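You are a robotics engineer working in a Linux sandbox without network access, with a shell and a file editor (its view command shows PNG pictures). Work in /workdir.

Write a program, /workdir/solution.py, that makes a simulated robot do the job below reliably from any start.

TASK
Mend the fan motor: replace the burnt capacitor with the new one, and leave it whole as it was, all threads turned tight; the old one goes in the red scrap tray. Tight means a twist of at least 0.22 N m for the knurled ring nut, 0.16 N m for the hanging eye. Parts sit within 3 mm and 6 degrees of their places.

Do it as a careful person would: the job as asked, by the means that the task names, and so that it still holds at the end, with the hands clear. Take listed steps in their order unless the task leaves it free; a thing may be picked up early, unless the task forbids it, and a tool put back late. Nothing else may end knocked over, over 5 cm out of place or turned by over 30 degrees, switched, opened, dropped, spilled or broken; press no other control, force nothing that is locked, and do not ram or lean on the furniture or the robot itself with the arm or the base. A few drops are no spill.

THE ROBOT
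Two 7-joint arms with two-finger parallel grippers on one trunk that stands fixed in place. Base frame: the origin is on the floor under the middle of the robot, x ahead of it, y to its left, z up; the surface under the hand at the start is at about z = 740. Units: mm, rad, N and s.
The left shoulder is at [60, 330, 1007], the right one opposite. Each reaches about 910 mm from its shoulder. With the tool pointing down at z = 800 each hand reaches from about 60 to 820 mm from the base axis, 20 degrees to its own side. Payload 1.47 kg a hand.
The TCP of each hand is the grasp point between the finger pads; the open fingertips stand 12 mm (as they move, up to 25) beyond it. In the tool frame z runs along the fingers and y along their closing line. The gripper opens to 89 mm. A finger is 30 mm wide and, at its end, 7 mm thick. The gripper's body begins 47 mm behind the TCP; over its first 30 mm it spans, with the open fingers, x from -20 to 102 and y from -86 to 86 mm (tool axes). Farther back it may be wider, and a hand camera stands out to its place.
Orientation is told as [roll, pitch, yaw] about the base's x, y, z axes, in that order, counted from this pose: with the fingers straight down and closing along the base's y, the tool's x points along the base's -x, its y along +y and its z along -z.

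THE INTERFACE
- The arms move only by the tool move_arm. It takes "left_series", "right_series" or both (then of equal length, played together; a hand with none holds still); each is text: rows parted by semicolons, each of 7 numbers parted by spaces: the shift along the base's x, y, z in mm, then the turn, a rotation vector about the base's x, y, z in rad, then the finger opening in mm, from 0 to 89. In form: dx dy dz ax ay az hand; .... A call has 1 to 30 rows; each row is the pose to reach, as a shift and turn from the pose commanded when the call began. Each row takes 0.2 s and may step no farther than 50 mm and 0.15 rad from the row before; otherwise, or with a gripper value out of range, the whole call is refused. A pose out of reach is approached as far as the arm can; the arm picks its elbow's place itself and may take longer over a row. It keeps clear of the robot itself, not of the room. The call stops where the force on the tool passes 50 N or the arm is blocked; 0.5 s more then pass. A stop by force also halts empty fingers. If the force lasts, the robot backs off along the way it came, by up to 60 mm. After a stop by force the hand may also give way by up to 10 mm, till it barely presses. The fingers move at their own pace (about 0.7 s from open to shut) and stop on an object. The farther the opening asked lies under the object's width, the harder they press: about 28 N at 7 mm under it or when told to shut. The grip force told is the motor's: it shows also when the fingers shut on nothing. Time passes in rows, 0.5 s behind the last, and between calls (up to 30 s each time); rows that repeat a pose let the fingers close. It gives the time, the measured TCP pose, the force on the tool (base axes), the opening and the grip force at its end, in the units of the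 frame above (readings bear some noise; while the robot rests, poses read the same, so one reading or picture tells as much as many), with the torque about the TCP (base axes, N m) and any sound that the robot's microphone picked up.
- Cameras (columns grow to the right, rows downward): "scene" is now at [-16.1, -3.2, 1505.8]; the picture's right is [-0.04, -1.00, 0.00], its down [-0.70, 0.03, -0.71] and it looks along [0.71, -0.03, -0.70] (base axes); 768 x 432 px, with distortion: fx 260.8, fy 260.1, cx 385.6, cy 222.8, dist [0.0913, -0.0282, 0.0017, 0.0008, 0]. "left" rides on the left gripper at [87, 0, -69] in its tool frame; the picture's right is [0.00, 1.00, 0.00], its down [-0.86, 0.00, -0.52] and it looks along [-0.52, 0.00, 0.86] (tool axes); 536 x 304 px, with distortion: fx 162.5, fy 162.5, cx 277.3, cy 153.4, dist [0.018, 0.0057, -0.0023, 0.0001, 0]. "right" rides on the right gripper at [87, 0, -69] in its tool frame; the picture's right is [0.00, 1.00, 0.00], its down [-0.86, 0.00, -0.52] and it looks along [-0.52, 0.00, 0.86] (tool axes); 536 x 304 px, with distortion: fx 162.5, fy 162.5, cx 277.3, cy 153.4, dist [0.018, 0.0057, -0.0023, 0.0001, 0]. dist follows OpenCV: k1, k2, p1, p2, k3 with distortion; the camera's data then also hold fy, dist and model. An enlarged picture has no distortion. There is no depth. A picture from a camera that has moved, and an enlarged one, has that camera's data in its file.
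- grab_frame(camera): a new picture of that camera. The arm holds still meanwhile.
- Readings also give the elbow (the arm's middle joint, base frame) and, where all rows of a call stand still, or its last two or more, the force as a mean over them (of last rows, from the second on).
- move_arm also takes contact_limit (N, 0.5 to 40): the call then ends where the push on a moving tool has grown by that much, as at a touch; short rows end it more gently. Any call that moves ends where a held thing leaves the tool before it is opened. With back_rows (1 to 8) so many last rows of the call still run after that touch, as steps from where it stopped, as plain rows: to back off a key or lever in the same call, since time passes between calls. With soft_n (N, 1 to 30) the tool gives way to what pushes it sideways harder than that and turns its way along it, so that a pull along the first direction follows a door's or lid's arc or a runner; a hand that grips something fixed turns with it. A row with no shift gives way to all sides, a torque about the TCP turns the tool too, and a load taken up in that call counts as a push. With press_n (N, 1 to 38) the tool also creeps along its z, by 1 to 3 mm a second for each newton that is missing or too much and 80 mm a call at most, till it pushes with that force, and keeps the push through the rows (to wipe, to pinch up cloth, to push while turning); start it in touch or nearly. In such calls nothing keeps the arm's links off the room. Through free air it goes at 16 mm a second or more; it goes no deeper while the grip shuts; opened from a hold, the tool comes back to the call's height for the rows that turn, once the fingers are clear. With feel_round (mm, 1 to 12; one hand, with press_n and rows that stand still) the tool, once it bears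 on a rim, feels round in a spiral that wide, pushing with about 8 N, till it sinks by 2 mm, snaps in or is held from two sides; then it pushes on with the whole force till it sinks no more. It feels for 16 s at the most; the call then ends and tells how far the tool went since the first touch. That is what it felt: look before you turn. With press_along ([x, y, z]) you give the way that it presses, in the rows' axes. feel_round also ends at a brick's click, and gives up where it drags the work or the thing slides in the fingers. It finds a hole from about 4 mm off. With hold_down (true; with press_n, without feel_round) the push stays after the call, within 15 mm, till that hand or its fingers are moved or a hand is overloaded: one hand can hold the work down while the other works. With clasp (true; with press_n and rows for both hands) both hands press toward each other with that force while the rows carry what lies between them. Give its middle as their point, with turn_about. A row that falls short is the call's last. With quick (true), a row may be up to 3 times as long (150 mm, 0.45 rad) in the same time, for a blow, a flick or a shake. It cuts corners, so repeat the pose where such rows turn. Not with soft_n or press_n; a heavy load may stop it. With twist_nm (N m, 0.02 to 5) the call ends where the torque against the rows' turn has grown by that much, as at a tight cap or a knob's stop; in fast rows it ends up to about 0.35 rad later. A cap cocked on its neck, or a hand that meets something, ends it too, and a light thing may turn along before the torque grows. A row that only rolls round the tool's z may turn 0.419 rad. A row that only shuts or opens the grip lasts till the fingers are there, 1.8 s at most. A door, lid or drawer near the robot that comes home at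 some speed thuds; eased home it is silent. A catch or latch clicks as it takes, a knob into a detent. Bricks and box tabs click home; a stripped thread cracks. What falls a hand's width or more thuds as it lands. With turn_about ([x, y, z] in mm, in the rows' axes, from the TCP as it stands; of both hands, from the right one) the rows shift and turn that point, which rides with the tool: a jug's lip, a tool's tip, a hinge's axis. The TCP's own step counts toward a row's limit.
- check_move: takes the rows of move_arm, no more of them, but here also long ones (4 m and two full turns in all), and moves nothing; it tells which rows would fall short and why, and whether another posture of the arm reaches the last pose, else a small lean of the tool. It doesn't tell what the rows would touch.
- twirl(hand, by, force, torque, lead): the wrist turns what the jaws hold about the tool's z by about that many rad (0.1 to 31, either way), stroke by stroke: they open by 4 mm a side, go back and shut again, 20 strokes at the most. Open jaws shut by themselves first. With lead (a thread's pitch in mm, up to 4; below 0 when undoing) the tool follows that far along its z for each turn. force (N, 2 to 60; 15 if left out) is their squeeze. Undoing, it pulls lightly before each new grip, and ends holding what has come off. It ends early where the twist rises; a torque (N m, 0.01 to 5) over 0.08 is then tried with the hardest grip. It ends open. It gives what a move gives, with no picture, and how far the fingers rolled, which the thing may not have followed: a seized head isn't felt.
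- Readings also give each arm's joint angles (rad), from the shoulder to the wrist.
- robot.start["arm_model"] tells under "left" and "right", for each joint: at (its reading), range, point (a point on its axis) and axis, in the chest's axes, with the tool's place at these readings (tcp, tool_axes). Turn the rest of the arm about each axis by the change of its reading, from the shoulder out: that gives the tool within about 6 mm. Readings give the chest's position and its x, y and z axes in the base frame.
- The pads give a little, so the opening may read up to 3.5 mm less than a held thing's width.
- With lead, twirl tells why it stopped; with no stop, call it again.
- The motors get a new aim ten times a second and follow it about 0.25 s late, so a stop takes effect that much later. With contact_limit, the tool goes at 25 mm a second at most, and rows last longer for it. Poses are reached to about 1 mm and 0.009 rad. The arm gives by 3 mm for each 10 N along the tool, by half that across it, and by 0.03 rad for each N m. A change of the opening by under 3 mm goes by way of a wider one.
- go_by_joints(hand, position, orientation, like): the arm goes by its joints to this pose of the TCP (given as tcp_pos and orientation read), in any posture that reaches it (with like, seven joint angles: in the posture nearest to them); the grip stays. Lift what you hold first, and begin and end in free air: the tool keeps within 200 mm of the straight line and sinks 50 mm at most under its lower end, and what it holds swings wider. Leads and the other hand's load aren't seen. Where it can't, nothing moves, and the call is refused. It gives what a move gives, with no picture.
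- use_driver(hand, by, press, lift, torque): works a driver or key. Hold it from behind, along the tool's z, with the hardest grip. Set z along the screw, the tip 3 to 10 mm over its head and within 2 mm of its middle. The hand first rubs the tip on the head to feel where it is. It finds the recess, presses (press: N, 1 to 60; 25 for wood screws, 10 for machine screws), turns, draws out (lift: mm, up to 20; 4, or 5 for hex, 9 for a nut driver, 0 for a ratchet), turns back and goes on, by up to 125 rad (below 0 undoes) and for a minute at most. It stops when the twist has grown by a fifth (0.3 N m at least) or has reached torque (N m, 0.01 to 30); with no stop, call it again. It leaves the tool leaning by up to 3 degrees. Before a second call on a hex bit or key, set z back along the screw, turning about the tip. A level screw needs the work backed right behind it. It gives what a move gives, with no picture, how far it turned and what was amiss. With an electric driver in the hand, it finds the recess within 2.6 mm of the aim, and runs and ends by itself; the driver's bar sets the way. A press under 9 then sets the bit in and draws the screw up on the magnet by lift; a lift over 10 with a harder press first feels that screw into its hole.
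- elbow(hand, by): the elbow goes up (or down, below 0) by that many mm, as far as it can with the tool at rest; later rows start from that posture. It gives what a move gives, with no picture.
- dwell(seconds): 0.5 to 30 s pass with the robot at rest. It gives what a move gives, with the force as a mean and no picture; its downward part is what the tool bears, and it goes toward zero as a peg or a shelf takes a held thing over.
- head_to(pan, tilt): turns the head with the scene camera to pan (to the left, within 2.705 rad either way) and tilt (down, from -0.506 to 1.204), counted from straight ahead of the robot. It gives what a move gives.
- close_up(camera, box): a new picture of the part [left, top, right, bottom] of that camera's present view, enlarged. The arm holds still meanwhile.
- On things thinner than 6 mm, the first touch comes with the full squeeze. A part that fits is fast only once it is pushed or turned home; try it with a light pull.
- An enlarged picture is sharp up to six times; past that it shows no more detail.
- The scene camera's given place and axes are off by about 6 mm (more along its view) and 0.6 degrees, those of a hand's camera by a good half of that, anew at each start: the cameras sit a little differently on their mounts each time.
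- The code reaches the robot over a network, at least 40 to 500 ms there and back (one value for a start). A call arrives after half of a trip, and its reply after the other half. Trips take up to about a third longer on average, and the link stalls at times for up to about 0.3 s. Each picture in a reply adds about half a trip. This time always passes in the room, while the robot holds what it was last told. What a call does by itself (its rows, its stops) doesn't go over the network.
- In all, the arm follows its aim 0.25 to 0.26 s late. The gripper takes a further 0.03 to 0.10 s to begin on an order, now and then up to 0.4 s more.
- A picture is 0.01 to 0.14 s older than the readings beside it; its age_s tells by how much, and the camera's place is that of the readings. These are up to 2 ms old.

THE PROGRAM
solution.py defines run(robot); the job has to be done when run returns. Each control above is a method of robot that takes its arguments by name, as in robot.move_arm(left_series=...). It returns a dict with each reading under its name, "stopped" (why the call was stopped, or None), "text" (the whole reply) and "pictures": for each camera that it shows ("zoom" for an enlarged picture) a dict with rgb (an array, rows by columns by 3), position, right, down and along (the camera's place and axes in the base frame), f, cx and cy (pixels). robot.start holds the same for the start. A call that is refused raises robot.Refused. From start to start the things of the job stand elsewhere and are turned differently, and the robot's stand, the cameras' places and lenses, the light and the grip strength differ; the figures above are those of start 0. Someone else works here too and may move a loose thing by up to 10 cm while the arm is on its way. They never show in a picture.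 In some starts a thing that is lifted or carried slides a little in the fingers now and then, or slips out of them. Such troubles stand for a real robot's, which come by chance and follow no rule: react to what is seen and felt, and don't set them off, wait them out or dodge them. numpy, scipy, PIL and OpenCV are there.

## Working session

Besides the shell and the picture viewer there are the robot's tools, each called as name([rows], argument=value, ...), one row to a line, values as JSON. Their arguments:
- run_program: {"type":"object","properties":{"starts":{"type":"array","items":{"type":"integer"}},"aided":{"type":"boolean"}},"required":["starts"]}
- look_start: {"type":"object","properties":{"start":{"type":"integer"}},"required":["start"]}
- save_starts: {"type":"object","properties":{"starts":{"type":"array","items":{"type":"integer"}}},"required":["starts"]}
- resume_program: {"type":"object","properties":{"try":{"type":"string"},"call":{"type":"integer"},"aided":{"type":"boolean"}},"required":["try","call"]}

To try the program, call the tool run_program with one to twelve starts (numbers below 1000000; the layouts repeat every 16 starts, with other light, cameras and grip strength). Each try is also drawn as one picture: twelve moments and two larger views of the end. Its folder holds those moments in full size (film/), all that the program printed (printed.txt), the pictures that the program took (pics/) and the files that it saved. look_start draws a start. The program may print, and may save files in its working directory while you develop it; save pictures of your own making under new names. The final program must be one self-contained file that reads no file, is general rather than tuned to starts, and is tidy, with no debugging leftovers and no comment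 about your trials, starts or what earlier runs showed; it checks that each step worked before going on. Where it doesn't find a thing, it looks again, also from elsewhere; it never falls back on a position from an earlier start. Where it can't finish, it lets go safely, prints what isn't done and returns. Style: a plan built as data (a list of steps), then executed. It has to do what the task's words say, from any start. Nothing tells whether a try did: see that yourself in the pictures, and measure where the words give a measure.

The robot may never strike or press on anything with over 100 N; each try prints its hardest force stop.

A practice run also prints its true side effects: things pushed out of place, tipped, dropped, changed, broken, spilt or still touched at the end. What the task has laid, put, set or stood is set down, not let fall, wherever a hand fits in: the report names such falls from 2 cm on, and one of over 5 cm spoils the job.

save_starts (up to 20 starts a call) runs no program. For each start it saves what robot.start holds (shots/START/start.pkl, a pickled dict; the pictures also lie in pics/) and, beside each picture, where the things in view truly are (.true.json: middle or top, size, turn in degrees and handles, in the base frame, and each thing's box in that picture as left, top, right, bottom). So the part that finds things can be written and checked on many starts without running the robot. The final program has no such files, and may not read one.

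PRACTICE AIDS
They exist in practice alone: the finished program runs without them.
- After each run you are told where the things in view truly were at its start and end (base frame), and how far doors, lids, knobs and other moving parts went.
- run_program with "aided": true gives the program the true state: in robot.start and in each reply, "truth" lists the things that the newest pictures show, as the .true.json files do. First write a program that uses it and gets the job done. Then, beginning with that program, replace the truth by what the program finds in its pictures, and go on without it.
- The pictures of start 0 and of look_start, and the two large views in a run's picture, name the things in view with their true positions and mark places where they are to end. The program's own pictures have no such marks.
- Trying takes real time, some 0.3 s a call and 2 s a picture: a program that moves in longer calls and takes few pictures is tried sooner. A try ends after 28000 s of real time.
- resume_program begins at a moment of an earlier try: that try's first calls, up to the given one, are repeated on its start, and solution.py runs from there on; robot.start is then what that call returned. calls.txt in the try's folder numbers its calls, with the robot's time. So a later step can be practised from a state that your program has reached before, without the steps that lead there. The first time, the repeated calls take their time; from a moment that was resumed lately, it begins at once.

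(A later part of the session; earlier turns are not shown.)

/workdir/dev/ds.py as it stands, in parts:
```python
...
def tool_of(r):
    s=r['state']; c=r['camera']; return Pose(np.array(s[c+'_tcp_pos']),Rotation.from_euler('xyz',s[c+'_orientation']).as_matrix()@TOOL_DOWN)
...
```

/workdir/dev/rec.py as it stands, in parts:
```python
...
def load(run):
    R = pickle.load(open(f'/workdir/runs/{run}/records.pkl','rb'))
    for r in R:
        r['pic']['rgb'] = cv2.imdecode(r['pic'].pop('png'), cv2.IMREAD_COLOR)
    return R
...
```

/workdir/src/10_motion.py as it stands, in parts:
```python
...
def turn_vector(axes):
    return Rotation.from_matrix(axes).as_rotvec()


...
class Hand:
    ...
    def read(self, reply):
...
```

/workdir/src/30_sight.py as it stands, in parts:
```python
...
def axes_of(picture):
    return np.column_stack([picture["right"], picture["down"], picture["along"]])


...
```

```bash
cd /workdir && cat dev/ds.py dev/t_fit.py dev/t_chart.py dev/short.py dev/rec.py build.sh; ls runs | tail -30; nproc; free -g
```

```text
import sys,json,glob,time; sys.path.insert(0,'/workdir/dev')
from rec import *
import pickle
for f in sorted(glob.glob('/workdir/src/*.py')):
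    if not (globals().get('PARTIAL') and f>'/workdir/src/4'): exec(open(f).read())
PARTS={p.name:p for p in (EYE,NUT,CANOPY,CLIP,OLD,NEW,TRAY)}
PARTS['knurled ring nut']=NUT
TRUE = {EYE: 'hanging eye', NUT: 'knurled ring nut', CANOPY: 'canopy', CLIP: 'retaining clip', OLD: 'burnt capacitor', NEW: 'new capacitor', TRAY: 'fan scrap tray'}
class FakeRobot:
    def __init__(s,k): s.start=pickle.load(open(f'/workdir/shots/{k%16}/start.pkl','rb'))
OFF=np.array([[0,-0.8555,-0.5178],[1,0,0],[0,-0.5178,0.8555]]).T@[86.6,0,-69.3]
def start_of(run):
    return int(run.split('start')[1])
def mount_off(run,side):
    import os
    j=json.load(open(f'/workdir/runs/{run}/pics/000_{side}.json')); return j
def view_of(r,grey=None):
    p=r['pic']; a=axes_of(p)
    if r['camera']=='scene': return View(p,np.array(p['position']),a,grey)
    e=r['extra']['error']; tcp=np.array(r['state'][r['camera']+'_tcp_pos'])
    return View(p,tcp+a@(r['extra'].get('off',OFF)+e[:3]),a@turn(e[3:]),grey)
def tool_of(r):
    s=r['state']; c=r['camera']; return Pose(np.array(s[c+'_tcp_pos']),Rotation.from_euler('xyz',s[c+'_orientation']).as_matrix()@TOOL_DOWN)
def entry(r,part):
    for t in r['truth'] or []:
        if t['name']==TRUE[part]: return t
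def true_pose(r,part):
    t=entry(r,part)
    if t is None: return None
    pos = np.array(t['top']) - [0, 0, 4] if part is TRAY else np.array([*t['centre'][:2], t['foot_top_z'][0]])
    return upright(pos, math.radians(t['yaw'] + (180 if part is EYE else 90)))
def overlay(v,part,pose,im=None,col=(0,255,0)):
    im=np.uint8(v.rgb).copy() if im is None else im
    m=np.zeros(im.shape[:2],np.uint8)
    for piece in part.pieces: cv2.fillConvexPoly(m,cv2.convexHull(np.int32(np.round(v.project(pose.carry(piece))*16))),255,cv2.LINE_8,4)
    cs,_=cv2.findContours(m,cv2.RETR_LIST,cv2.CHAIN_APPROX_NONE); cv2.drawContours(im,cs,-1,col,1); return im
PARTIAL=1
exec(open('/workdir/dev/ds.py').read())
import collections
rng=np.random.default_rng(0)
ims=[]
def grey_of(R,cam):
    for r in R:
        if r['camera']==cam and r['tag'].startswith('rest') and 'burnt' not in r['tag'] and 'tray' not in r['tag']:
            c=r['pic']['rgb'][::6,::6].reshape(-1,3).astype(np.float32); c=c[(np.ptp(c,axis=1)<.25*c.max(1))&(c.max(1)>55)]; return np.median(c,0)
    for r in R:
        if r['camera']==cam and r['tag'].startswith(('rest','held')):
            c=r['pic']['rgb'][:150:6,::6].reshape(-1,3).astype(np.float32); c=c[(np.ptp(c,axis=1)<.25*c.max(1))&(c.max(1)>55)]; return np.median(c,0)
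RUNS=[r.split('/')[-2] for r in sorted(glob.glob('/workdir/runs/01[56]_*/records.pkl'))]
if __name__=='__main__':
  out=collections.defaultdict(list)
  for run in RUNS:
    R=load(run)
    for r in R:
        if not r['tag'].startswith('rest'): continue
        part=PARTS[r['tag'][5:]]
        if sys.argv[1:] and not any(a in part.name for a in sys.argv[1:]): continue
        v=view_of(r,grey_of(R,r['camera'])); T=true_pose(r,part); g0=g=Pose(*r['extra']['guess'])
        g=upright([*(g.pos[:2]+rng.uniform(-8,8,2)),g.pos[2]],g.yaw+rng.uniform(-.3,.3))
        t=time.time()
        m=Matcher([v],part,g.pos).fit([g.spun(a) for a in np.arange(0,part.period-0.01,math.pi/12)],16)
        dy=wrap((m.pose.yaw-T.yaw)*2*math.pi/part.period)*part.period/2/math.pi
        e=(m.pose.pos-T.pos)@tool_of(r).axes; e0=(g0.pos-T.pos)@tool_of(r).axes
        out[part.name,r['camera']].append([*e[:2],math.degrees(dy),*e0[:2],m.score,m.outline,m.fill,time.time()-t])
        if np.abs(e[:2]).max()>(1.6 if r['camera']=='left' else 6) or not m.good:
            print(run,r['camera'][0],part.name,np.round(out[part.name,r['camera']][-1],2)); ims.append(overlay(v,part,m.pose))
  for k in sorted(out):
      a=np.array(out[k]); a=a[np.abs(a[:,0])<20]; print('%-16s'%k[0],k[1][0],len(a),'mean',np.round(a[:,:5].mean(0),1),'sd',np.round(a[:,:5].std(0),1),'min',np.round(a[:,5:8].min(0),2),'max',np.round(a[:,5:].max(0),2))
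  if ims: sheet(ims,'/tmp/a.png',5,380)
import sys; sys.path.insert(0,'dev')
from rec import *
import pickle
for f in ('10_motion','20_parts','30_sight','40_bench'): exec(open(f'src/{f}.py').read())
ims=[]
pics=[(load(r)[0]['pic'],None) for r in ('014_start3','014_start6')]
for k in range(16):
    p=pickle.load(open(f'shots/{k}/start.pkl','rb'))['pictures']['scene']; p=dict(p)
    K=np.array([[p['f'],0,p['cx']],[0,p['fy'],p['cy']],[0,0,1]]); p['rgb']=cv2.undistort(p['rgb'],K,p['dist']); pics.append((p,k))
for p,k in pics:
    v=View(p,np.array(p['position']),axes_of(p),None); b=Bench(); c=Camera.__new__(Camera)
    Camera.learn_grey(c,v,b.cells()[20:130:3,60:220:3].reshape(-1,3))
    b.chart(v); print(k,v.grey,b.motor.pos)
    o=v.from_above(v.rgb,b.cells()).copy()
    o[b.free]*=[0.7,1.1,0.7]; o[...,0]+=b.leaflet*0.5; o[...,2]-=(b.leaflet>0)*80
    cv2.circle(o,tuple(np.int32((b.motor.pos[1::-1]-b.grid[0,0,::-1])/CELL)),17,(0,0,255),1)
    ims.append(np.clip(o,0,255).astype(np.uint8)[::-1,::-1])
sheet(ims,'/tmp/a.png',5,380)
import sys,re
# compact view of a log: short.py file from to
f=sys.argv[1]; a=int(sys.argv[2]) if len(sys.argv)>2 else 0; b=int(sys.argv[3]) if len(sys.argv)>3 else 10**9
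n=0
for l in open(f):
    m=re.match(r'(\d+) ',l)
    if m: n=int(m.group(1))
    if a<=n<=b:
        l=l.rstrip().replace(', ',',').replace("'",'').replace('contact_limit','cl').replace('changed by as much as was asked','cl')
        l=re.sub(r' o=\[([^,]*),([^,]*),([^\]]*)\]',lambda m:' yaw=%.2f'%float(m.group(3))+('' if abs(float(m.group(1)))+abs(float(m.group(2)))<0.02 else ' tilt=%s,%s'%(m.group(1),m.group(2))),l)
        l=re.sub(r' T=\[[^,]*,[^,]*,([^\]]*)\]',r' Tz=\1',l)
        l=re.sub(r'F=\[([^\]]*)\]',lambda m:'F='+','.join('%.0f'%float(v) for v in m.group(1).split(',')),l)
        print(l[:260])
import pickle, cv2, numpy as np, sys
def load(run):
    R = pickle.load(open(f'/workdir/runs/{run}/records.pkl','rb'))
    for r in R:
        r['pic']['rgb'] = cv2.imdecode(r['pic'].pop('png'), cv2.IMREAD_COLOR)
    return R
def sheet(imgs, out, cols=3, width=520):
    ims=[]
    for im in imgs:
        h=int(round(im.shape[0]*width/im.shape[1])); ims.append(cv2.resize(im,(width,h),interpolation=cv2.INTER_AREA))
    H=max(i.shape[0] for i in ims); rows=(len(ims)+cols-1)//cols
    S=np.zeros((rows*H,cols*width,3),np.uint8)
    for k,i in enumerate(ims): S[(k//cols)*H:(k//cols)*H+i.shape[0],(k%cols)*width:(k%cols+1)*width]=i
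    cv2.imwrite(out,S[:,:,::-1])
if __name__=='__main__':
    out=sys.argv[1]; cols=int(sys.argv[2]); width=int(sys.argv[3]); tags=sys.argv[4].split(',')
    ims=[]
    for run in sys.argv[5:]:
        for r in load(run):
            if r['tag'] in tags or tags==['*']: ims.append(r['pic']['rgb'])
    sheet(ims,out,cols,width); print(len(ims), ims[0].shape)
#!/bin/bash
# build.sh [dev files...]: concatenates the sources and the given dev files into solution.py
cd /workdir; cat src/*.py "$@" > solution.py; python3 -m pyflakes solution.py 2>/dev/null | grep -v "LOG\|redefinition"; python3 -c "import ast;ast.parse(open('solution.py').read())"; wc -l solution.py
012_start2
012_start3
012_start4
012_start5
012_start6
012_start7
012_start8
012_start9
013_start1
013_start3
013_start5
013_start6
014_start3
014_start6
015_start1
015_start10
015_start14
015_start3
016_start16
016_start17
016_start18
016_start20
016_start21
016_start22
016_start23
016_start24
016_start25
016_start27
016_start28
016_start31
2
               total        used        free      shared  buff/cache   available
Mem:               3           0           3           0           0           3
Swap:              0           0           0
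```

View /workdir/start0/pics/000_scene.png

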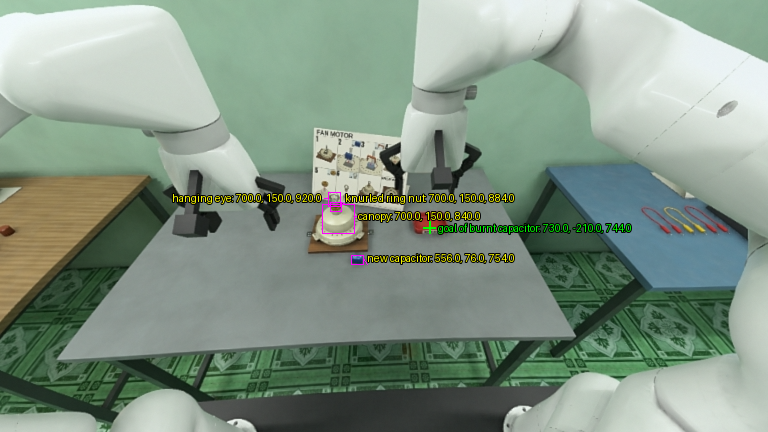

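```bash
cd /workdir && ls runs/016_start24 runs/016_start24/film | head -40; python3 dev/rec.py /tmp/b.png 5 380 'survey,measure_motor,seat hanging eye,seat clip,rest canopy,rest clip,rest new capacitor,rest scrap tray,rest burnt capacitor,rest hanging eye,rest knurled ring nut' 016_start24; python3 dev/short.py runs/016_start24/log.txt 1 75 | cut -c1-200
```

```text
runs/016_start24:
calls.txt
film
film.png
log.txt
pics
printed.txt
records.pkl
solution.py

runs/016_start24/film:
00_0s.png
01_34s.png
02_59s.png
03_95s.png
04_138s.png
05_177s.png
06_249s.png
07_310s.png
08_430s.png
09_589s.png
10_655s.png
11_739s.png
20 (435, 768, 3)
1 t=3.4 l [14: -74.1 353 -13.3 0 0 1.93 88.7] p=[269.0,539.9,1150.6] yaw=1.93 F=-1,-0,0 Tz=0.0 op=88.7 j7=-1.42
2 t=7.0 r [14: -111 -450 -33.6 -0 -0 -1.93 88.9] p=[268.3,-539.8,1151.2] yaw=-1.93 F=-0,0,1 Tz=-0.01 op=88.9 j7=-1.62
3 t=8.3 l head_to[1: ]{pan: 0.0,tilt: 0.8} p=[268.9,540.2,1150.4] yaw=1.93 F=0,0,-0 Tz=-0.01 op=88.7 j7=-1.42
4 close_up  {camera: scene,box: [0,0,768,432]}
5 close_up  {camera: scene,box: [134,138,580,388]}
   # motor [610. 145. 740.]
   # ===== measure_motor
6 t=12.1 l [12: 298 -381 -171 0 0 -1.51 89] p=[569.1,158.3,979.1] yaw=0.42 F=-0,-0,1 Tz=0.02 op=88.7 j7=-2.56
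7 close_up  {camera: left,box: [128,46,389,195]}
8 t=14.8 l [8: -28 -25.4 0.9 0.228 -0.212 0.796 89] p=[540.2,133.4,980.1] yaw=1.22 tilt=-0.002,-0.302 F=-0,0,-0 Tz=-0.02 op=88.7 j7=-1.47
9 close_up  {camera: left,box: [141,33,348,150]}
10 t=17.4 l [8: 14.2 28.1 -0.1 -0.31 -0.0122 0.787 89] p=[554.3,162.3,980.1] yaw=2.01 F=-0,0,0 Tz=-0.03 op=88.7 j7=-1.00
11 close_up  {camera: left,box: [131,15,376,153]}
12 t=20.1 l [9: -41.1 13.3 -0.1 -0.273 -0.312 0.789 89] p=[513.6,174.7,980.1] yaw=2.81 tilt=0.004,0.403 F=-1,-0,0 Tz=-0.01 op=88.7 j7=0.30
13 close_up  {camera: left,box: [171,45,381,164]}
14 t=23.0 l [9: 42.8 -12.3 -0.1 -0.0259 0.413 0.794 89] p=[557.4,162.7,979.7] yaw=-2.67 F=-0,0,0 Tz=0.04 op=88.7 j7=0.65
15 close_up  {camera: left,box: [180,18,422,155]}
16 t=25.6 l [8: -5.26 -32.6 0.3 0.229 -0.203 0.804 89] p=[551.3,130.9,980.5] yaw=-1.85 tilt=0.009,0.302 F=-0,-0,-0 Tz=0.04 op=88.7 j7=1.67
17 close_up  {camera: left,box: [202,69,406,184]}
18 t=28.2 l [8: 7.95 35.1 -0.5 -0.309 -0.0263 0.79 89] p=[558.5,166.1,979.7] yaw=-1.06 F=-0,0,0 Tz=0.0 op=88.7 j7=2.16
19 close_up  {camera: left,box: [204,76,390,182]}
   # motor [600.01443632 150.41232264 739.52594228] [-8.15125295e-01 -4.47578619e-01  7.23874901e+00 -5.41199844e-04
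 -4.78207784e-03 -3.01383800e-03]
   # ===== unscrew hanging eye
20 t=33.5 l [20: 9.71 -4.52 8.72 -0.0031 -0.008 -2.78 89] p=[569.0,161.4,989.4] yaw=2.44 F=-0,0,0 Tz=-0.02 op=88.7 j7=-0.50
21 t=37.1 l [14: 6.01 -2.99 5.13 -0.0023 0.0002 -1.94 89] p=[575.0,158.5,993.8] yaw=0.50 F=1,0,-0 Tz=-0.03 op=88.7 j7=-2.40
22 close_up  {camera: left,box: [202,135,311,197]}
23 t=39.6 l [8: 25 -8.09 -17.3 -0.0038 -0.0002 1.07 55] p=[599.3,150.7,975.5] yaw=1.58 F=-0,1,0 Tz=0.0 op=55.0 j7=-1.39
24 t=40.5 l [1: 0.572 -0.23 0.821 0.0032 -0.0024 -0.0042 55] p=[600.3,150.8,976.6] yaw=1.57 F=-1,0,-1 Tz=-0.01 op=55.0 j7=-1.39
25 t=42.7 l [8: -0.286 -0.388 -39.1 0.003 0.007 -0.0012 55]{cl: 8} p=[600.0,150.0,937.6] yaw=1.57 F=-0,0,0 Tz=0.01 op=55.0 j7=-1.40
26 t=44.0 l [1: 0 0 0 0 0 0 0] p=[600.0,149.4,938.1] yaw=1.57 F=1,-2,0 Tz=-0.03 op=8.4 j7=-1.40
27 t=47.0 l [11: 0 0 0.825 0 0 4.15 0]{soft_n: 2} p=[599.7,149.9,938.9] yaw=-0.57 F=-1,1,0 Tz=-0.02 op=8.4 j7=2.52
28 t=48.3 l [3: 0 0 6 0 0 0 0]{cl: 6} p=[599.7,150.0,938.9] yaw=-0.57 F=-0,0,-0 Tz=0.0 op=8.4 j7=2.52 STOP row 3 cl; the c
29 t=49.5 l [1: 0 0 0 0 0 0 55] p=[599.9,149.9,939.2] yaw=-0.57 F=-1,1,-0 Tz=0.0 op=55.0 j7=2.52
30 t=52.0 l [8: 0 0 0 0 0 -3.14 55] p=[600.2,149.9,939.1] yaw=2.57 F=1,0,0 Tz=0.01 op=55.0 j7=-0.41
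31 t=52.8 l [1: -0.148 0.41 -0.599 0.0018 -0.0031 -0.0003 55] p=[600.0,150.2,937.8] yaw=2.58 F=0,-1,-0 Tz=-0.05 op=55.0 j7=-0.41
32 t=54.1 l [1: 0 0 0 0 0 0 0] p=[599.6,150.0,939.7] yaw=2.57 F=-2,-0,3 Tz=0.01 op=8.3 j7=-0.41
33 t=56.6 l [8: 0 0 0.628 0 0 3.16 0]{soft_n: 2} p=[600.4,149.4,940.1] yaw=-0.55 F=4,-1,-0 Tz=-0.01 op=8.3 j7=2.58
34 t=57.9 l [3: 0 0 6 0 0 0 0]{cl: 6} p=[600.4,149.4,940.1] yaw=-0.54 F=1,-1,0 Tz=0.01 op=8.3 j7=2.59 STOP row 3 cl; the c
35 t=59.1 l [1: 0 0 0 0 0 0 55] p=[599.5,149.9,940.1] yaw=-0.55 F=-0,-0,0 Tz=0.0 op=55.4 j7=2.58
36 t=61.4 l [8: 0 0 0 0 0 -3.14 55] p=[599.0,149.3,940.8] yaw=2.59 F=0,1,-0 Tz=0.01 op=55.4 j7=-0.35
37 t=62.2 l [1: 0.811 0.89 -1.46 -0.002 0.0013 0.0069 55] p=[600.7,150.7,939.4] yaw=2.59 F=1,-1,0 Tz=0.0 op=55.4 j7=-0.35
38 t=63.1 l [1: -0.548 -0.23 -0.337 -0.0027 0.0017 0.0037 55] p=[600.4,149.9,939.1] yaw=2.60 F=-0,1,-0 Tz=0.0 op=55.4 j7=-0.35
39 t=64.3 l [1: 0 0 0 0 0 0 0] p=[600.1,149.8,938.7] yaw=2.60 F=0,-2,-0 Tz=0.0 op=8.8 j7=-0.35
40 t=66.8 l [8: 0 0 0.616 0 0 3.1 0]{soft_n: 2} p=[599.9,149.8,939.3] yaw=-0.59 F=0,1,-1 Tz=-0.01 op=8.8 j7=2.61
41 t=68.0 l [3: 0 0 6 0 0 0 0]{cl: 6} p=[599.9,149.8,939.3] yaw=-0.59 F=1,-1,0 Tz=0.03 op=8.8 j7=2.61 STOP row 3 cl; the c
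42 t=69.3 l [1: 0 0 0 0 0 0 55] p=[600.0,149.8,939.4] yaw=-0.59 F=1,0,-0 Tz=-0.01 op=54.8 j7=2.61
43 t=71.5 l [8: 0 0 0 0 0 -3.14 55] p=[600.2,149.6,939.6] yaw=2.55 F=0,-0,1 Tz=0.01 op=55.3 j7=-0.36
44 t=72.4 l [1: -0.148 0.65 -0.004 0.0029 -0 0.0029 55] p=[600.3,150.9,939.6] yaw=2.56 F=-1,-0,-0 Tz=0.02 op=54.8 j7=-0.36
45 t=73.6 l [1: 0 0 0 0 0 0 0] p=[599.9,150.2,939.7] yaw=2.56 F=-1,-1,0 Tz=-0.05 op=8.5 j7=-0.36
46 t=76.1 l [8: 0 0 0.619 0 0 3.11 0]{soft_n: 2} p=[600.3,149.8,940.1] yaw=-0.61 F=0,-1,-1 Tz=0.01 op=8.5 j7=2.63
47 t=77.4 l [3: 0 0 6 0 0 0 0]{cl: 6} p=[600.3,149.8,940.1] yaw=-0.61 F=-0,0,0 Tz=0.02 op=8.5 j7=2.63 STOP row 3 cl; the c
48 t=78.7 l [1: 0 0 0 0 0 0 55] p=[600.5,149.9,940.5] yaw=-0.61 F=-1,0,-0 Tz=-0.01 op=55.0 j7=2.63
49 t=80.9 l [8: 0 0 0 0 0 -3.14 55] p=[600.2,149.9,940.4] yaw=2.53 F=0,0,0 Tz=-0.01 op=55.2 j7=-0.37
50 t=81.8 l [1: -0.148 0.41 -0.149 -0.0013 0.0009 0.0013 55] p=[600.2,150.0,940.0] yaw=2.53 F=-0,-0,-0 Tz=-0.01 op=55.0 j7=-0.36
51 t=83.2 l [1: 0 0 0 0 0 0 0] p=[600.1,149.8,940.7] yaw=2.53 F=-1,-1,2 Tz=0.03 op=8.5 j7=-0.36
52 t=85.7 l [8: 0 0 0.619 0 0 3.11 0]{soft_n: 2} p=[599.9,149.7,941.2] yaw=-0.64 F=1,-1,0 Tz=-0.03 op=8.5 j7=2.63
53 t=87.2 l [3: 0 0 6 0 0 0 0]{cl: 6} p=[599.9,149.7,941.2] yaw=-0.64 F=-1,0,-2 Tz=0.05 op=8.5 j7=2.63 STOP row 3 cl; the c
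54 t=88.4 l [1: 0 0 0 0 0 0 55] p=[600.4,149.7,941.4] yaw=-0.64 F=-0,0,-0 Tz=-0.01 op=55.1 j7=2.63
55 t=90.7 l [8: 0 0 0 0 0 -3.14 55] p=[599.9,150.0,942.1] yaw=2.50 F=-0,-0,1 Tz=-0.01 op=55.1 j7=-0.36
56 t=91.5 l [1: 0.0915 0.33 -1.01 -0.0006 -0.0035 0.0013 55] p=[600.3,150.4,940.9] yaw=2.50 F=-1,0,0 Tz=0.04 op=55.1 j7=-0.36
57 t=92.8 l [1: 0 0 0 0 0 0 0] p=[600.1,149.9,941.0] yaw=2.50 F=-1,0,1 Tz=-0.03 op=8.6 j7=-0.36
58 t=95.3 l [8: 0 0 0.619 0 0 3.11 0]{soft_n: 2} p=[600.1,149.7,941.6] yaw=-0.67 F=0,0,0 Tz=0.01 op=8.6 j7=2.64
59 t=96.5 l [3: 0 0 6 0 0 0 0]{cl: 6} p=[600.1,149.7,941.6] yaw=-0.67 F=0,0,1 Tz=0.03 op=8.6 j7=2.64 STOP row 3 cl; the c
60 t=97.8 l [1: 0 0 0 0 0 0 55] p=[600.1,149.6,941.8] yaw=-0.67 F=0,1,0 Tz=0.04 op=54.2 j7=2.64
61 t=100.0 l [8: 0 0 0 0 0 -3.14 55] p=[599.7,150.3,940.5] yaw=2.47 F=-0,-1,-0 Tz=-0.03 op=54.2 j7=-0.38
62 t=100.9 l [1: 0.252 0.0899 0.762 -0.001 -0.0013 0.0029 55] p=[600.4,150.1,942.2] yaw=2.47 F=0,0,-0 Tz=-0.03 op=55.0 j7=-0.37
63 t=102.1 l [1: 0 0 0 0 0 0 0] p=[599.9,149.9,942.1] yaw=2.47 F=0,-2,0 Tz=0.0 op=8.5 j7=-0.37
64 t=104.6 l [8: 0 0 0.621 0 0 3.12 0]{soft_n: 2} p=[599.9,149.9,942.7] yaw=-0.69 F=0,-0,1 Tz=0.01 op=8.5 j7=2.65
65 t=105.9 l [3: 0 0 6 0 0 0 0]{cl: 6} p=[599.9,149.9,942.7] yaw=-0.69 F=-0,1,-0 Tz=0.04 op=8.5 j7=2.65 STOP row 3 cl; the c
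66 t=107.2 l [1: 0 0 0 0 0 0 55] p=[600.5,149.9,942.7] yaw=-0.69 F=0,1,-0 Tz=0.01 op=54.7 j7=2.65
67 t=109.4 l [8: 0 0 0 0 0 -3.14 55] p=[599.9,150.0,942.1] yaw=2.45 F=1,-0,-0 Tz=-0.01 op=54.7 j7=-0.37
68 t=110.7 l [1: 0 0 0 0 0 0 0] p=[599.8,150.1,942.2] yaw=2.45 F=-1,-0,-0 Tz=-0.02 op=8.2 j7=-0.37
69 t=113.3 l [8: 0 0 0.622 0 0 3.12 0]{soft_n: 2} p=[600.0,149.6,942.6] yaw=-0.71 F=0,-0,0 Tz=0.03 op=8.2 j7=2.65
70 t=114.5 l [3: 0 0 6 0 0 0 0]{cl: 6} p=[599.7,149.6,948.1] yaw=-0.71 F=0,0,-1 Tz=-0.03 op=8.2 j7=2.65
71 t=115.6 l [2: 0.314 0.812 15.4 0 0 0 0] p=[599.3,150.9,964.7] yaw=-0.71 F=-0,0,-1 Tz=0.01 op=8.2 j7=2.66
72 close_up  {camera: left,box: [191,154,367,254]}
   # held hanging eye out off(tool) [ 0.3 -0.1 -0.9] tilt 0
   # ===== park
73 t=116.9 l [1: -11.9 -27.4 2.95 -0 -0 -0.14 0] p=[587.1,124.1,966.3] yaw=-0.84 F=0,-1,-1 Tz=-0.01 op=8.2 j7=2.58
74 t=118.9 l [7: -77.1 -179 -163 0.0016 -0.0017 -0.913 0] p=[510.2,-55.7,804.5] yaw=-1.76 F=1,0,-0 Tz=-0.01 op=8.2 j7=2.04
75 close_up  {camera: left,box: [178,141,378,254]}
   # held hanging eye before down off(tool) [-0.4 -1.3 -1.1] tilt 1
```

View /tmp/b.png

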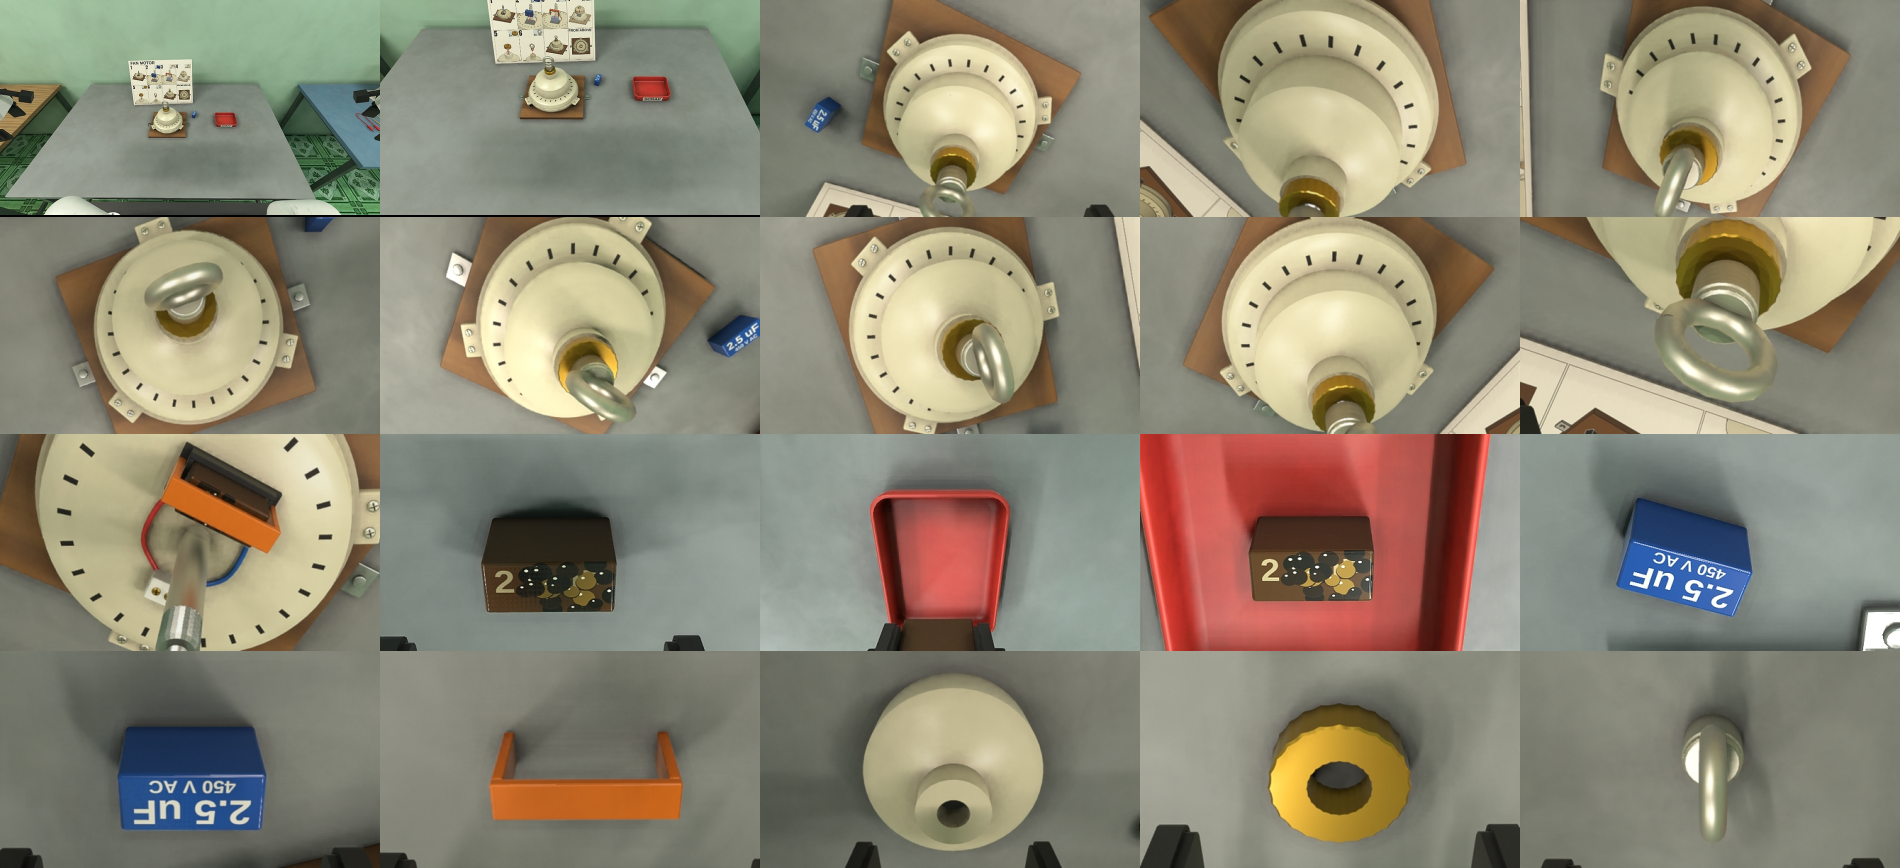

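```bash
cd /workdir && f=runs/016_start24/log.txt; awk '/===== pull_off clip/,/===== park/' $f > /tmp/x.txt; python3 dev/short.py /tmp/x.txt | cut -c1-190 | tail -9; awk '/===== pull_off burnt/,/===== scrap/' $f > /tmp/x.txt; python3 dev/short.py /tmp/x.txt | cut -c1-190 | tail -7;  awk '/===== plug_in new/,/===== screw_on/' $f > /tmp/x.txt; python3 dev/short.py /tmp/x.txt | grep -v close_up | cut -c1-200 | grep -A9 "over off"; grep -h "held.*off(tool)" runs/01[56]*/log.txt | awk -F'[][]' '{split($2,a," "); if (a[1]^2+a[2]^2>4 || a[3]^2>6) print}' | head -30; grep -h "left the tool" runs/01[56]*/log.txt | cut -c1-330
```

```text
168 t=272.3 l [6: -0.186 0.312 -28.1 0.002 -0.003 0.005 66]{cl: 8} p=[568.5,150.7,841.3] yaw=0.00 F=0,1,0 Tz=0.02 op=65.6 j7=-2.76
169 t=273.1 l [1: 0.411 -0.23 0.181 -0.004 0.0016 -0 66] p=[568.4,149.2,841.6] yaw=0.00 F=0,-0,-1 Tz=0.02 op=65.6 j7=-2.76
170 t=274.0 l [1: 0.491 0.97 -0.0592 -0.0024 0.0016 -0 66] p=[569.3,150.5,841.3] yaw=0.00 F=-0,0,0 Tz=-0.01 op=65.6 j7=-2.77
171 t=275.7 l [1: 0 0 0 0 0 0 0] p=[569.4,150.1,841.7] yaw=0.00 F=-1,-0,-1 Tz=0.02 op=52.0 j7=-2.77
172 t=277.6 l [6: 0 0 9 0 0 0 0] p=[568.5,150.4,850.8] yaw=0.00 F=-1,1,0 Tz=0.0 op=52.0 j7=-2.77  [heard: pop]
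173 t=279.1 l [4: 0.514 0.0123 32.7 0 0 0 0] p=[569.6,150.9,884.4] yaw=0.00 F=0,-0,-0 Tz=-0.02 op=52.0 j7=-2.78
174 close_up  {camera: left,box: [173,136,380,253]}
   # held clip out off(tool) [ 0.2  0.3 -0.8] tilt 0
   # ===== park
191 t=310.3 l [1: 0.651 0.97 0.261 0.0024 -0.0008 0.0024 54] p=[569.5,150.7,840.4] yaw=0.01 F=0,0,-0 Tz=0.03 op=54.5 j7=-2.77
192 t=312.3 l [1: 0 0 0 0 0 0 0] p=[569.4,149.7,840.2] yaw=0.00 F=-0,-2,1 Tz=-0.01 op=38.2 j7=-2.77
193 t=314.1 l [6: 0 0 9 0 0 0 0] p=[569.3,150.7,850.5] yaw=0.00 F=0,0,-0 Tz=0.02 op=38.2 j7=-2.77  [heard: pop]
194 t=315.1 l [2: -0.286 -0.288 14 0 0 0 0] p=[569.2,150.5,865.1] yaw=0.00 F=0,1,0 Tz=0.0 op=38.2 j7=-2.77
195 close_up  {camera: left,box: [190,144,362,241]}
   # held burnt capacitor out off(tool) [-0.2  0.3 -0.6] tilt 0
   # ===== scrap
   # held new capacitor over off(tool) [-0.1  0.  -0.1] tilt 0
247 t=386.9 l [2: 1.02 -2.71 -5.37 0.005 -0.003 0.0003 0]{cl: 5} p=[569.5,149.6,870.3] yaw=0.00 F=0,1,-0 Tz=0.03 op=38.1 j7=-2.72
248 t=387.8 l [1: -0.465 0.715 -0.219 -0.0032 -0.0024 -0.0013 0] p=[568.3,150.7,870.6] yaw=0.00 F=-0,0,-1 Tz=0.0 op=38.1 j7=-2.73
249 t=388.6 l [1: 0.495 -0.165 -0.459 -0.0032 -0.0008 -0.0013 0] p=[569.5,149.7,870.1] yaw=-0.01 F=-1,-1,-0 Tz=-0.02 op=38.1 j7=-2.74
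250 t=389.5 l [1: -0.465 0.635 -0.0594 0.004 0.0032 0.0043 0] p=[569.4,150.9,870.2] yaw=-0.00 F=-0,0,1 Tz=0.02 op=38.1 j7=-2.74
251 t=392.0 l [11: -0 -0 -27.2 0 0 0 0]{cl: 4.0} p=[568.9,150.1,852.2] yaw=-0.01 F=0,-0,-1 Tz=0.01 op=38.1 j7=-2.73 STOP row 9 cl; the c
252 t=394.7 l [10: 0 0 0 0 0 0 0]{press_n: 18,soft_n: 3} p=[569.0,150.1,846.2] yaw=0.00 F=-3,0,18 Tz=0.07 op=38.1 j7=-2.72  [heard: snap]
   # held new capacitor in off(tool) [ 0.3 -0.  -0.3] tilt 0
254 t=396.8 l [1: 0 0 0 0 0 0 52] p=[568.9,150.1,846.2] yaw=0.00 F=0,1,0 Tz=0.0 op=52.1 j7=-2.72
255 t=397.6 l [1: 0.114 0.312 24.3 0 0 0 52] p=[566.4,151.6,858.1] yaw=0.00 F=0,-1,0 Tz=0.01 op=52.1 j7=-2.73
--
   # held clip over off(tool) [ 0.7 -0.5 -0.3] tilt 0
279 t=435.1 l [2: -1.69 -0.168 -6.2 0.003 -0 -0.0038 0]{cl: 5} p=[568.2,151.6,883.0] yaw=0.00 F=-1,0,-1 Tz=0.02 op=52.0 j7=-2.70
280 t=435.9 l [1: 0.969 -1.09 0.241 0.0024 -0 -0.003 0] p=[569.1,150.3,882.7] yaw=-0.01 F=-0,0,-0 Tz=0.01 op=52.0 j7=-2.70
281 t=436.8 l [1: 0.248 -0.0545 0.481 -0.004 0 0.0042 0] p=[569.2,149.3,884.3] yaw=-0.01 F=1,-0,-1 Tz=-0.01 op=52.0 j7=-2.71
282 t=437.6 l [1: 0.169 0.746 -0.799 0.0024 0.0008 0.0042 0] p=[569.2,149.8,883.2] yaw=0.00 F=0,-0,0 Tz=0.04 op=52.0 j7=-2.69
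283 t=441.5 l [18: -0 -0 -44.9 0 0 0 0]{cl: 4.0} p=[569.1,150.4,849.4] yaw=0.00 F=-0,-0,0 Tz=0.01 op=52.0 j7=-2.67 STOP row 16 cl; the
284 t=444.2 l [10: 0 0 0 0 0 0 0]{press_n: 18,soft_n: 3} p=[568.9,150.0,841.2] yaw=0.00 F=-2,0,18 Tz=0.04 op=52.0 j7=-2.67  [heard: snap]
   # held clip in off(tool) [-0.4 -0.2 -0.6] tilt 0
286 t=445.9 l [1: 0 0 0 0 0 0 66] p=[568.9,150.1,841.1] yaw=0.00 F=0,-1,0 Tz=0.0 op=66.0 j7=-2.67
287 t=446.8 l [1: 0.114 0.312 33.4 0 0 0 66] p=[564.5,150.8,862.0] yaw=0.00 F=-0,0,-0 Tz=-0.02 op=66.0 j7=-2.69
--
   # held canopy over off(tool) [-0.   0.3 -0.3] tilt 0
309 t=470.6 l [2: -0.251 -0.289 -6.17 0.003 0.002 0.003 0]{cl: 5} p=[569.4,160.6,1003.8] yaw=0.00 F=1,0,-1 Tz=-0.01 op=40.4 j7=-2.76
310 t=472.6 l [6: 2.15 -0.721 -32.1 -0.007 0.003 0.001 0]{cl: 5} p=[570.7,159.3,971.4] yaw=0.00 F=0,-1,-1 Tz=0.01 op=40.4 j7=-2.76
311 t=475.2 l [9: 29.3 -8.89 -37.7 0.002 0 0.003 0]{cl: 5} p=[600.4,150.0,934.7] yaw=0.01 F=-0,-0,-0 Tz=-0.01 op=40.4 j7=-2.72
312 t=476.0 l [1: -0.309 0.33 -0.779 0.0016 0 -0.0064 0] p=[599.8,150.2,933.1] yaw=0.00 F=-1,0,-1 Tz=-0.05 op=40.4 j7=-2.73
313 t=476.9 l [1: 0.171 0.17 0.501 0.0016 -0.0016 0.0024 0] p=[600.2,151.4,934.0] yaw=0.00 F=-1,-0,-1 Tz=0.0 op=40.4 j7=-2.73
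314 t=477.7 l [1: -0.149 -0.79 -0.219 0.0016 0 0.0008 0] p=[600.1,151.2,933.9] yaw=0.00 F=0,0,-0 Tz=-0.03 op=40.4 j7=-2.73
315 t=483.0 l [22: -0 -0 -53.2 0 0 0 0]{cl: 4.0} p=[600.1,149.2,884.3] yaw=0.00 F=0,0,0 Tz=0.0 op=40.4 j7=-2.71 STOP row 22 cl; the
316 t=485.6 l [10: 0 0 0 0 0 0 0]{press_n: 6,soft_n: 3} p=[600.5,149.3,884.2] yaw=0.00 F=1,-0,5 Tz=0.04 op=40.4 j7=-2.71
   # held canopy in off(tool) [-0.3 -0.2  0. ] tilt 0
   # held hanging eye before down off(tool) [-5.7  0.1 17. ] tilt 4
   # held canopy out off(tool) [0.  0.7 2.8] tilt 0
   # held clip out off(tool) [-0.1 -0.2  3. ] tilt 0
   # held burnt capacitor before down off(tool) [ 0.9 -0.1  3.4] tilt 0
   # held clip over off(tool) [-0.4 -0.1  4.5] tilt 0
   # held clip in off(tool) [-0.2  0.1  3.9] tilt 0
   # held hanging eye before down off(tool) [2.1 0.9 0.1] tilt 0
   # held burnt capacitor before down off(tool) [-0.3  1.6  2.5] tilt 0
217 t=402.2 r [11: 46.3 -18.2 24.6 -0.0004 -0.0005 -1.41 0] p=[554.6, -111.0, 811.7] o=[0.002, 0.004, -0.84] F=[0.1, -0.3, 0.7] T=[-0.03, 0.05, -0.02] op=0.0 j7=-2.04 STOP row 8 (right hand): the held thing left the tool 
358 t=605.1 l [2: 51.5 -14.5 4.1 0.0011 -0.0039 0.0004 0] p=[650.6, 199.4, 953.3] o=[0.007, 0.003, -1.304] F=[0.5, -0.2, 0.0] T=[-0.01, 0.03, 0.0] op=0.0 j7=2.23 STOP row 2 the held thing left the tool; the commande 
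```

```bash
cd /workdir && for f in runs/01[56]*/log.txt; do echo -n "$(echo $f | cut -d/ -f2) plug=$(grep -c '== plug_in [nc][el]' $f) snap=$(grep -c 'heard.*snap' $f) pull=$(grep -c '== pull_off [cb][lu]' $f) pop=$(grep -c 'heard.*pop' $f) | "; done; echo; grep -ho "heard[^]]*" runs/*/log.txt | sort | uniq -c; grep -h "excess" runs/01[56]*/log.txt | awk '{k=$3" "$4; v=$NF; s[k]=s[k]" "sprintf("%.1f",v)} END{for(k in s) print k, s[k]}' | sed 's/ -\?[0-9]\.[0-9]\{3,\}//' | awk '{a[$1]=a[$1]" "$0} END{for(k in a) print a[k]}' | sed 's/ \(canopy\|clip\)//2g' | cut -c1-200;  awk '/===== screw_on knurled/,/===== screw_on hang/' runs/016_start24/log.txt > /tmp/x.txt; python3 dev/short.py /tmp/x.txt | grep -v close_up | cut -c1-170 | sed -n '12,26p;48,80p'
```

```text
015_start1 plug=2 snap=2 pull=2 pop=2 | 015_start10 plug=2 snap=2 pull=2 pop=2 | 015_start14 plug=0 snap=0 pull=2 pop=2 | 015_start3 plug=2 snap=2 pull=2 pop=2 | 016_start16 plug=1 snap=0 pull=2 pop=2 | 016_start17 plug=2 snap=2 pull=2 pop=2 | 016_start18 plug=1 snap=0 pull=2 pop=2 | 016_start20 plug=0 snap=0 pull=0 pop=0 | 016_start21 plug=2 snap=2 pull=2 pop=2 | 016_start22 plug=2 snap=2 pull=2 pop=2 | 016_start23 plug=0 snap=0 pull=0 pop=0 | 016_start24 plug=2 snap=2 pull=2 pop=2 | 016_start25 plug=2 snap=2 pull=2 pop=2 | 016_start27 plug=2 snap=2 pull=2 pop=2 | 016_start28 plug=2 snap=1 pull=2 pop=2 | 016_start31 plug=1 snap=0 pull=2 pop=2 | 
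     28 heard: pop'
     19 heard: snap'
 clip  -0.7  -1.1  -0.3  -0.5  -1.2  -0.4  -0.2  -0.3  -1.3
 new capacitor  -0.3 -0.4 -1.6 0.1 -0.8 0.3 0.5 -0.1 0.1 -0.7
 hanging eye  -1.0 -1.9 0.4 0.6 0.6
 knurled ring  0.1 -0.7 0.3 0.3 0.2
 canopy  -0.4  0.3  0.3  -0.7  0.2  -0.0  -0.2  -0.9  0.1
334 t=509.7 l [1: -0.111 -0.915 0.581 0.0009 0.0042 -0.0003 52] p=[405.7,257.6,765.9] yaw=-1.40 F=0,0,-1 Tz=0.01 op=51.5 j7=1.97
335 t=510.6 l [1: -0.0314 0.605 -0.539 0.0004 -0.0024 -0.0003 52] p=[405.8,258.5,764.8] yaw=-1.40 F=0,1,0 Tz=0.0 op=51.5 j7=1.96
336 t=512.3 l [1: 0 0 0 0 0 0 0] p=[405.6,258.4,764.9] yaw=-1.40 F=0,-1,-0 Tz=-0.01 op=34.7 j7=1.97
337 t=513.6 l [3: 0 0 22 0 0 0 0] p=[404.8,258.0,787.5] yaw=-1.40 F=-0,-0,-1 Tz=0.02 op=34.7 j7=1.94
   # held knurled ring nut lifted off(tool) [ 0.   0.1 -0.9] tilt 0
339 t=515.7 l [6: 150 -82.4 160 -0 -0 -0.134 0] p=[557.7,173.5,948.0] yaw=-1.53 F=0,0,0 Tz=0.03 op=34.7 j7=1.95
340 t=516.7 l [2: 42.2 -23 2.9 -0.007 -0.0021 -0.0404 0] p=[597.9,152.0,950.1] yaw=-1.57 F=-0,0,-1 Tz=0.03 op=34.7 j7=1.94
   # held knurled ring nut over off(tool) [ 0.   0.  -0.3] tilt 0
342 t=517.9 l [1: 2.01 -1.53 -5.2 -0.002 -0.002 0.0006 0]{cl: 5} p=[599.8,151.1,945.0] yaw=-1.57 F=0,0,0 Tz=0.0 op=34.7 j7=1.94
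343 t=518.7 l [1: 0.0904 -0.507 -0.0802 0.0056 0.0024 0.0005 0] p=[599.3,151.2,944.9] yaw=-1.57 F=-0,0,-0 Tz=0.01 op=34.7 j7=1.94
344 t=519.6 l [1: 0.49 -0.588 -0.0002 -0.0016 -0.0032 -0.0011 0] p=[600.5,149.9,944.9] yaw=-1.57 F=-1,1,-1 Tz=0.02 op=34.7 j7=1.94
345 t=520.4 l [1: -0.47 0.453 -0.0002 -0.0016 -0.0032 -0.0011 0] p=[600.2,150.0,944.8] yaw=-1.57 F=0,-1,-1 Tz=0.01 op=34.7 j7=1.95
346 t=524.2 l [17: -0 -0 -41.9 0 0 0 0]{cl: 4.0} p=[600.1,150.0,912.1] yaw=-1.57 F=-0,-0,1 Tz=0.03 op=34.7 j7=1.95 STOP row 16 cl; the
   # held knurled ring nut in off(tool) [ 0.1 -0.3 -0.3] tilt 0
348 t=528.3 l [16: 0 0 0 0 0 -4.7 0]{press_n: 4,soft_n: 2,twist_nm: 0.1} p=[600.1,149.8,910.8] yaw=0.00 F=1,-2,2 Tz=-0.05 op=34.7 j7=-2.51
369 t=569.9 l [1: 0.252 -0.0701 1.6 -0.0052 0.0031 -0.0033 52] p=[599.8,150.2,906.7] yaw=-0.94 F=-0,-1,0 Tz=0.0 op=52.0 j7=2.47
370 t=570.8 l [1: 0.172 0.17 0.64 0.0033 -0.0045 -0.005 52] p=[600.0,150.4,907.3] yaw=-0.95 F=-1,-1,0 Tz=0.0 op=52.0 j7=2.46
371 t=572.0 l [1: 0 0 0 0 0 0 0] p=[599.9,150.3,907.5] yaw=-0.95 F=-1,-1,-0 Tz=-0.01 op=34.9 j7=2.46
372 t=576.3 l [18: 0 0 0 0 0 -5.21 0]{press_n: 4,soft_n: 2,twist_nm: 0.1} p=[599.8,149.9,906.2] yaw=0.12 F=-2,-1,3 Tz=0.06 op=34.9 j7=-2.52
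373 t=577.4 l [1: 0 0 0 0 0 0 52] p=[599.6,150.8,904.2] yaw=0.12 F=-0,0,1 Tz=0.03 op=52.0 j7=-2.52
374 t=580.6 l [13: 0 0 0 0 0 5.24 52] p=[599.5,150.1,904.0] yaw=-0.93 F=0,-0,0 Tz=0.02 op=52.1 j7=2.48
375 t=581.6 l [1: 0.411 0.25 1.76 0.0011 -0.0002 -0.0002 52] p=[599.5,151.0,906.3] yaw=-0.93 F=-0,0,0 Tz=0.02 op=51.8 j7=2.47
376 t=582.5 l [1: 0.411 -0.47 -0.08 0.0013 0.001 0.0046 52] p=[600.8,149.8,905.4] yaw=-0.93 F=0,-1,0 Tz=0.04 op=52.5 j7=2.48
377 t=583.9 l [1: 0 0 0 0 0 0 0] p=[600.3,149.5,905.4] yaw=-0.93 F=-1,0,0 Tz=-0.02 op=34.9 j7=2.48
378 t=588.3 l [18: 0 0 0 0 0 -5.23 0]{press_n: 4,soft_n: 2,twist_nm: 0.1} p=[600.4,150.0,904.0] yaw=0.12 F=2,-2,3 Tz=-0.02 op=34.9 j7=-2.52
379 t=589.3 l [1: 0 0 0 0 0 0 52] p=[599.2,150.2,901.3] yaw=0.13 F=0,-1,1 Tz=-0.04 op=51.7 j7=-2.51
380 t=592.7 l [13: 0 0 0 0 0 5.24 52] p=[599.6,149.4,901.7] yaw=-0.92 F=-0,1,-1 Tz=0.02 op=51.7 j7=2.48
381 t=593.5 l [1: 0.332 0.81 2.42 0.0026 0.0019 -0.0066 52] p=[598.8,150.6,903.7] yaw=-0.93 F=-1,0,-0 Tz=0.03 op=51.7 j7=2.48
382 t=594.4 l [1: 0.972 -0.15 0.821 -0.0043 0.0018 -0.001 52] p=[600.4,150.4,905.1] yaw=-0.93 F=-1,-0,0 Tz=-0.01 op=51.7 j7=2.47
383 t=595.6 l [1: 0 0 0 0 0 0 0] p=[600.0,150.2,904.9] yaw=-0.93 F=-3,-1,2 Tz=-0.05 op=34.6 j7=2.47
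384 t=599.9 l [18: 0 0 0 0 0 -5.22 0]{press_n: 4,soft_n: 2,twist_nm: 0.1} p=[599.6,150.1,903.6] yaw=0.13 F=-1,1,4 Tz=0.03 op=34.6 j7=-2.52
385 t=601.4 l [1: 0 0 0 0 0 0 52] p=[599.5,150.1,903.5] yaw=0.12 F=0,-1,1 Tz=0.02 op=51.8 j7=-2.52
386 t=604.6 l [13: 0 0 0 0 0 5.24 52] p=[600.1,149.2,902.1] yaw=-0.90 F=0,0,-0 Tz=0.01 op=51.8 j7=2.49
387 t=605.5 l [1: -0.0685 0.97 2.1 0.0056 -0.0007 -0.0121 52] p=[599.9,151.4,903.6] yaw=-0.92 F=-0,1,0 Tz=0.02 op=51.8 j7=2.47
388 t=606.3 l [1: 0.0915 -0.79 0.901 -0.0003 -0.0022 0.0031 52] p=[599.9,150.5,904.0] yaw=-0.93 F=0,-0,-0 Tz=-0.02 op=51.8 j7=2.47
389 t=607.4 l [1: 0 0 0 0 0 0 0] p=[599.7,150.4,903.9] yaw=-0.93 F=1,-1,0 Tz=0.02 op=35.0 j7=2.47
390 t=609.5 l [18: 0 0 0 0 0 -5.22 0]{press_n: 4,soft_n: 2,twist_nm: 0.1} p=[600.4,150.1,903.1] yaw=-2.77 F=1,0,0 Tz=-0.21 op=35.0 j7=0.71 STOP row 8 the torque grew by t
391 t=611.0 l [4: 0 0 0 0 0 -0.05 0] p=[600.4,150.1,903.1] yaw=-2.80 F=2,-0,0 Tz=0.18 op=35.0 j7=0.68
392 t=612.5 l [4: 0 0 0 0 0 -0.05 0] p=[600.5,150.1,903.1] yaw=-2.85 F=1,-1,-0 Tz=0.37 op=35.0 j7=0.63
393 t=613.9 l [4: 0 0 0 0 0 -0.05 0] p=[600.6,150.1,903.0] yaw=-2.90 F=-0,-1,-0 Tz=0.26 op=35.0 j7=0.58
394 t=615.4 l [4: 0 0 0 0 0 -0.05 0] p=[600.7,150.1,903.0] yaw=-2.95 F=1,-1,0 Tz=0.44 op=35.0 j7=0.54
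   # twists knurled ring nut [0.18,0.37,0.26,0.44]
395 t=616.6 l [1: 0 0 0 0 0 0 50] p=[600.6,150.0,902.9] yaw=-2.96 F=-0,1,0 Tz=0.0 op=50.6 j7=0.53
396 t=617.6 l [1: -0.586 0.412 23.9 0 0 0 50] p=[599.3,150.4,927.2] yaw=-2.96 F=0,-1,0 Tz=0.03 op=50.6 j7=0.52
397 t=618.9 l [1: 0 0 0 0 0 0 22] p=[599.1,150.3,927.3] yaw=-2.96 F=0,0,-1 Tz=0.0 op=22.5 j7=0.52
398 t=621.0 l [8: -0 -0 -20 0 0 0 22]{cl: 4.0} p=[599.9,150.8,915.1] yaw=-2.96 F=-0,-0,1 Tz=0.01 op=22.5 j7=0.52 STOP row 7 cl; the c
399 t=622.8 l [6: 0 0 0 0 0 0 22]{press_n: 4} p=[600.0,150.6,915.1] yaw=-2.96 F=-1,0,3 Tz=0.0 op=21.8 j7=0.52
400 t=623.7 l [1: 0 0 20 0 0 0 22] p=[598.9,151.3,931.6] yaw=-2.96 F=-0,-0,0 Tz=-0.01 op=22.2 j7=0.52
```

```bash
cd /workdir && cat > /tmp/t1.py <<'E'
PARTIAL=1
exec(open('/workdir/dev/ds.py').read())
for run in ['016_start24','016_start20','016_start17']:
    R=load(run); d=[];e=[]
    for r in R:
        if r['camera']=='left':
            a=axes_of(r['pic']); d.append((np.array(r['pic']['position'])-r['state']['left_tcp_pos'])@a); e.append(turn_vector(tool_of(r).axes.T@a))
    d=np.array(d); e=np.array(e); print(run,len(d),d.mean(0).round(2),d.std(0).round(2),np.abs(d-d.mean(0)).max(0).round(1),e.std(0).round(4), R[3]['pic']['position'],R[3]['pic']['right'])
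E
python3 /tmp/t1.py
```

```text
016_start24 39 [   0.32  -38.49 -104.23] [0.58 0.49 0.39] [1.3 1.1 1.7] [0.0013 0.0014 0.0008] [ 504.6   36.8 1020.8] [-0.9397  0.342  -0.0011]
016_start20 8 [-1.0000e-02 -3.8300e+01 -1.0421e+02] [0.45 0.39 0.36] [0.7 0.5 0.6] [0.0013 0.0018 0.001 ] [ 535.5  116.5 1021.4] [-0.9832  0.1826 -0.0026]
016_start17 46 [  -0.16  -38.27 -104.13] [0.46 0.5  0.33] [1.1 1.4 1.1] [0.0014 0.0014 0.0012] [ 507.    36.4 1023.7] [-0.938   0.3468 -0.001 ]
```

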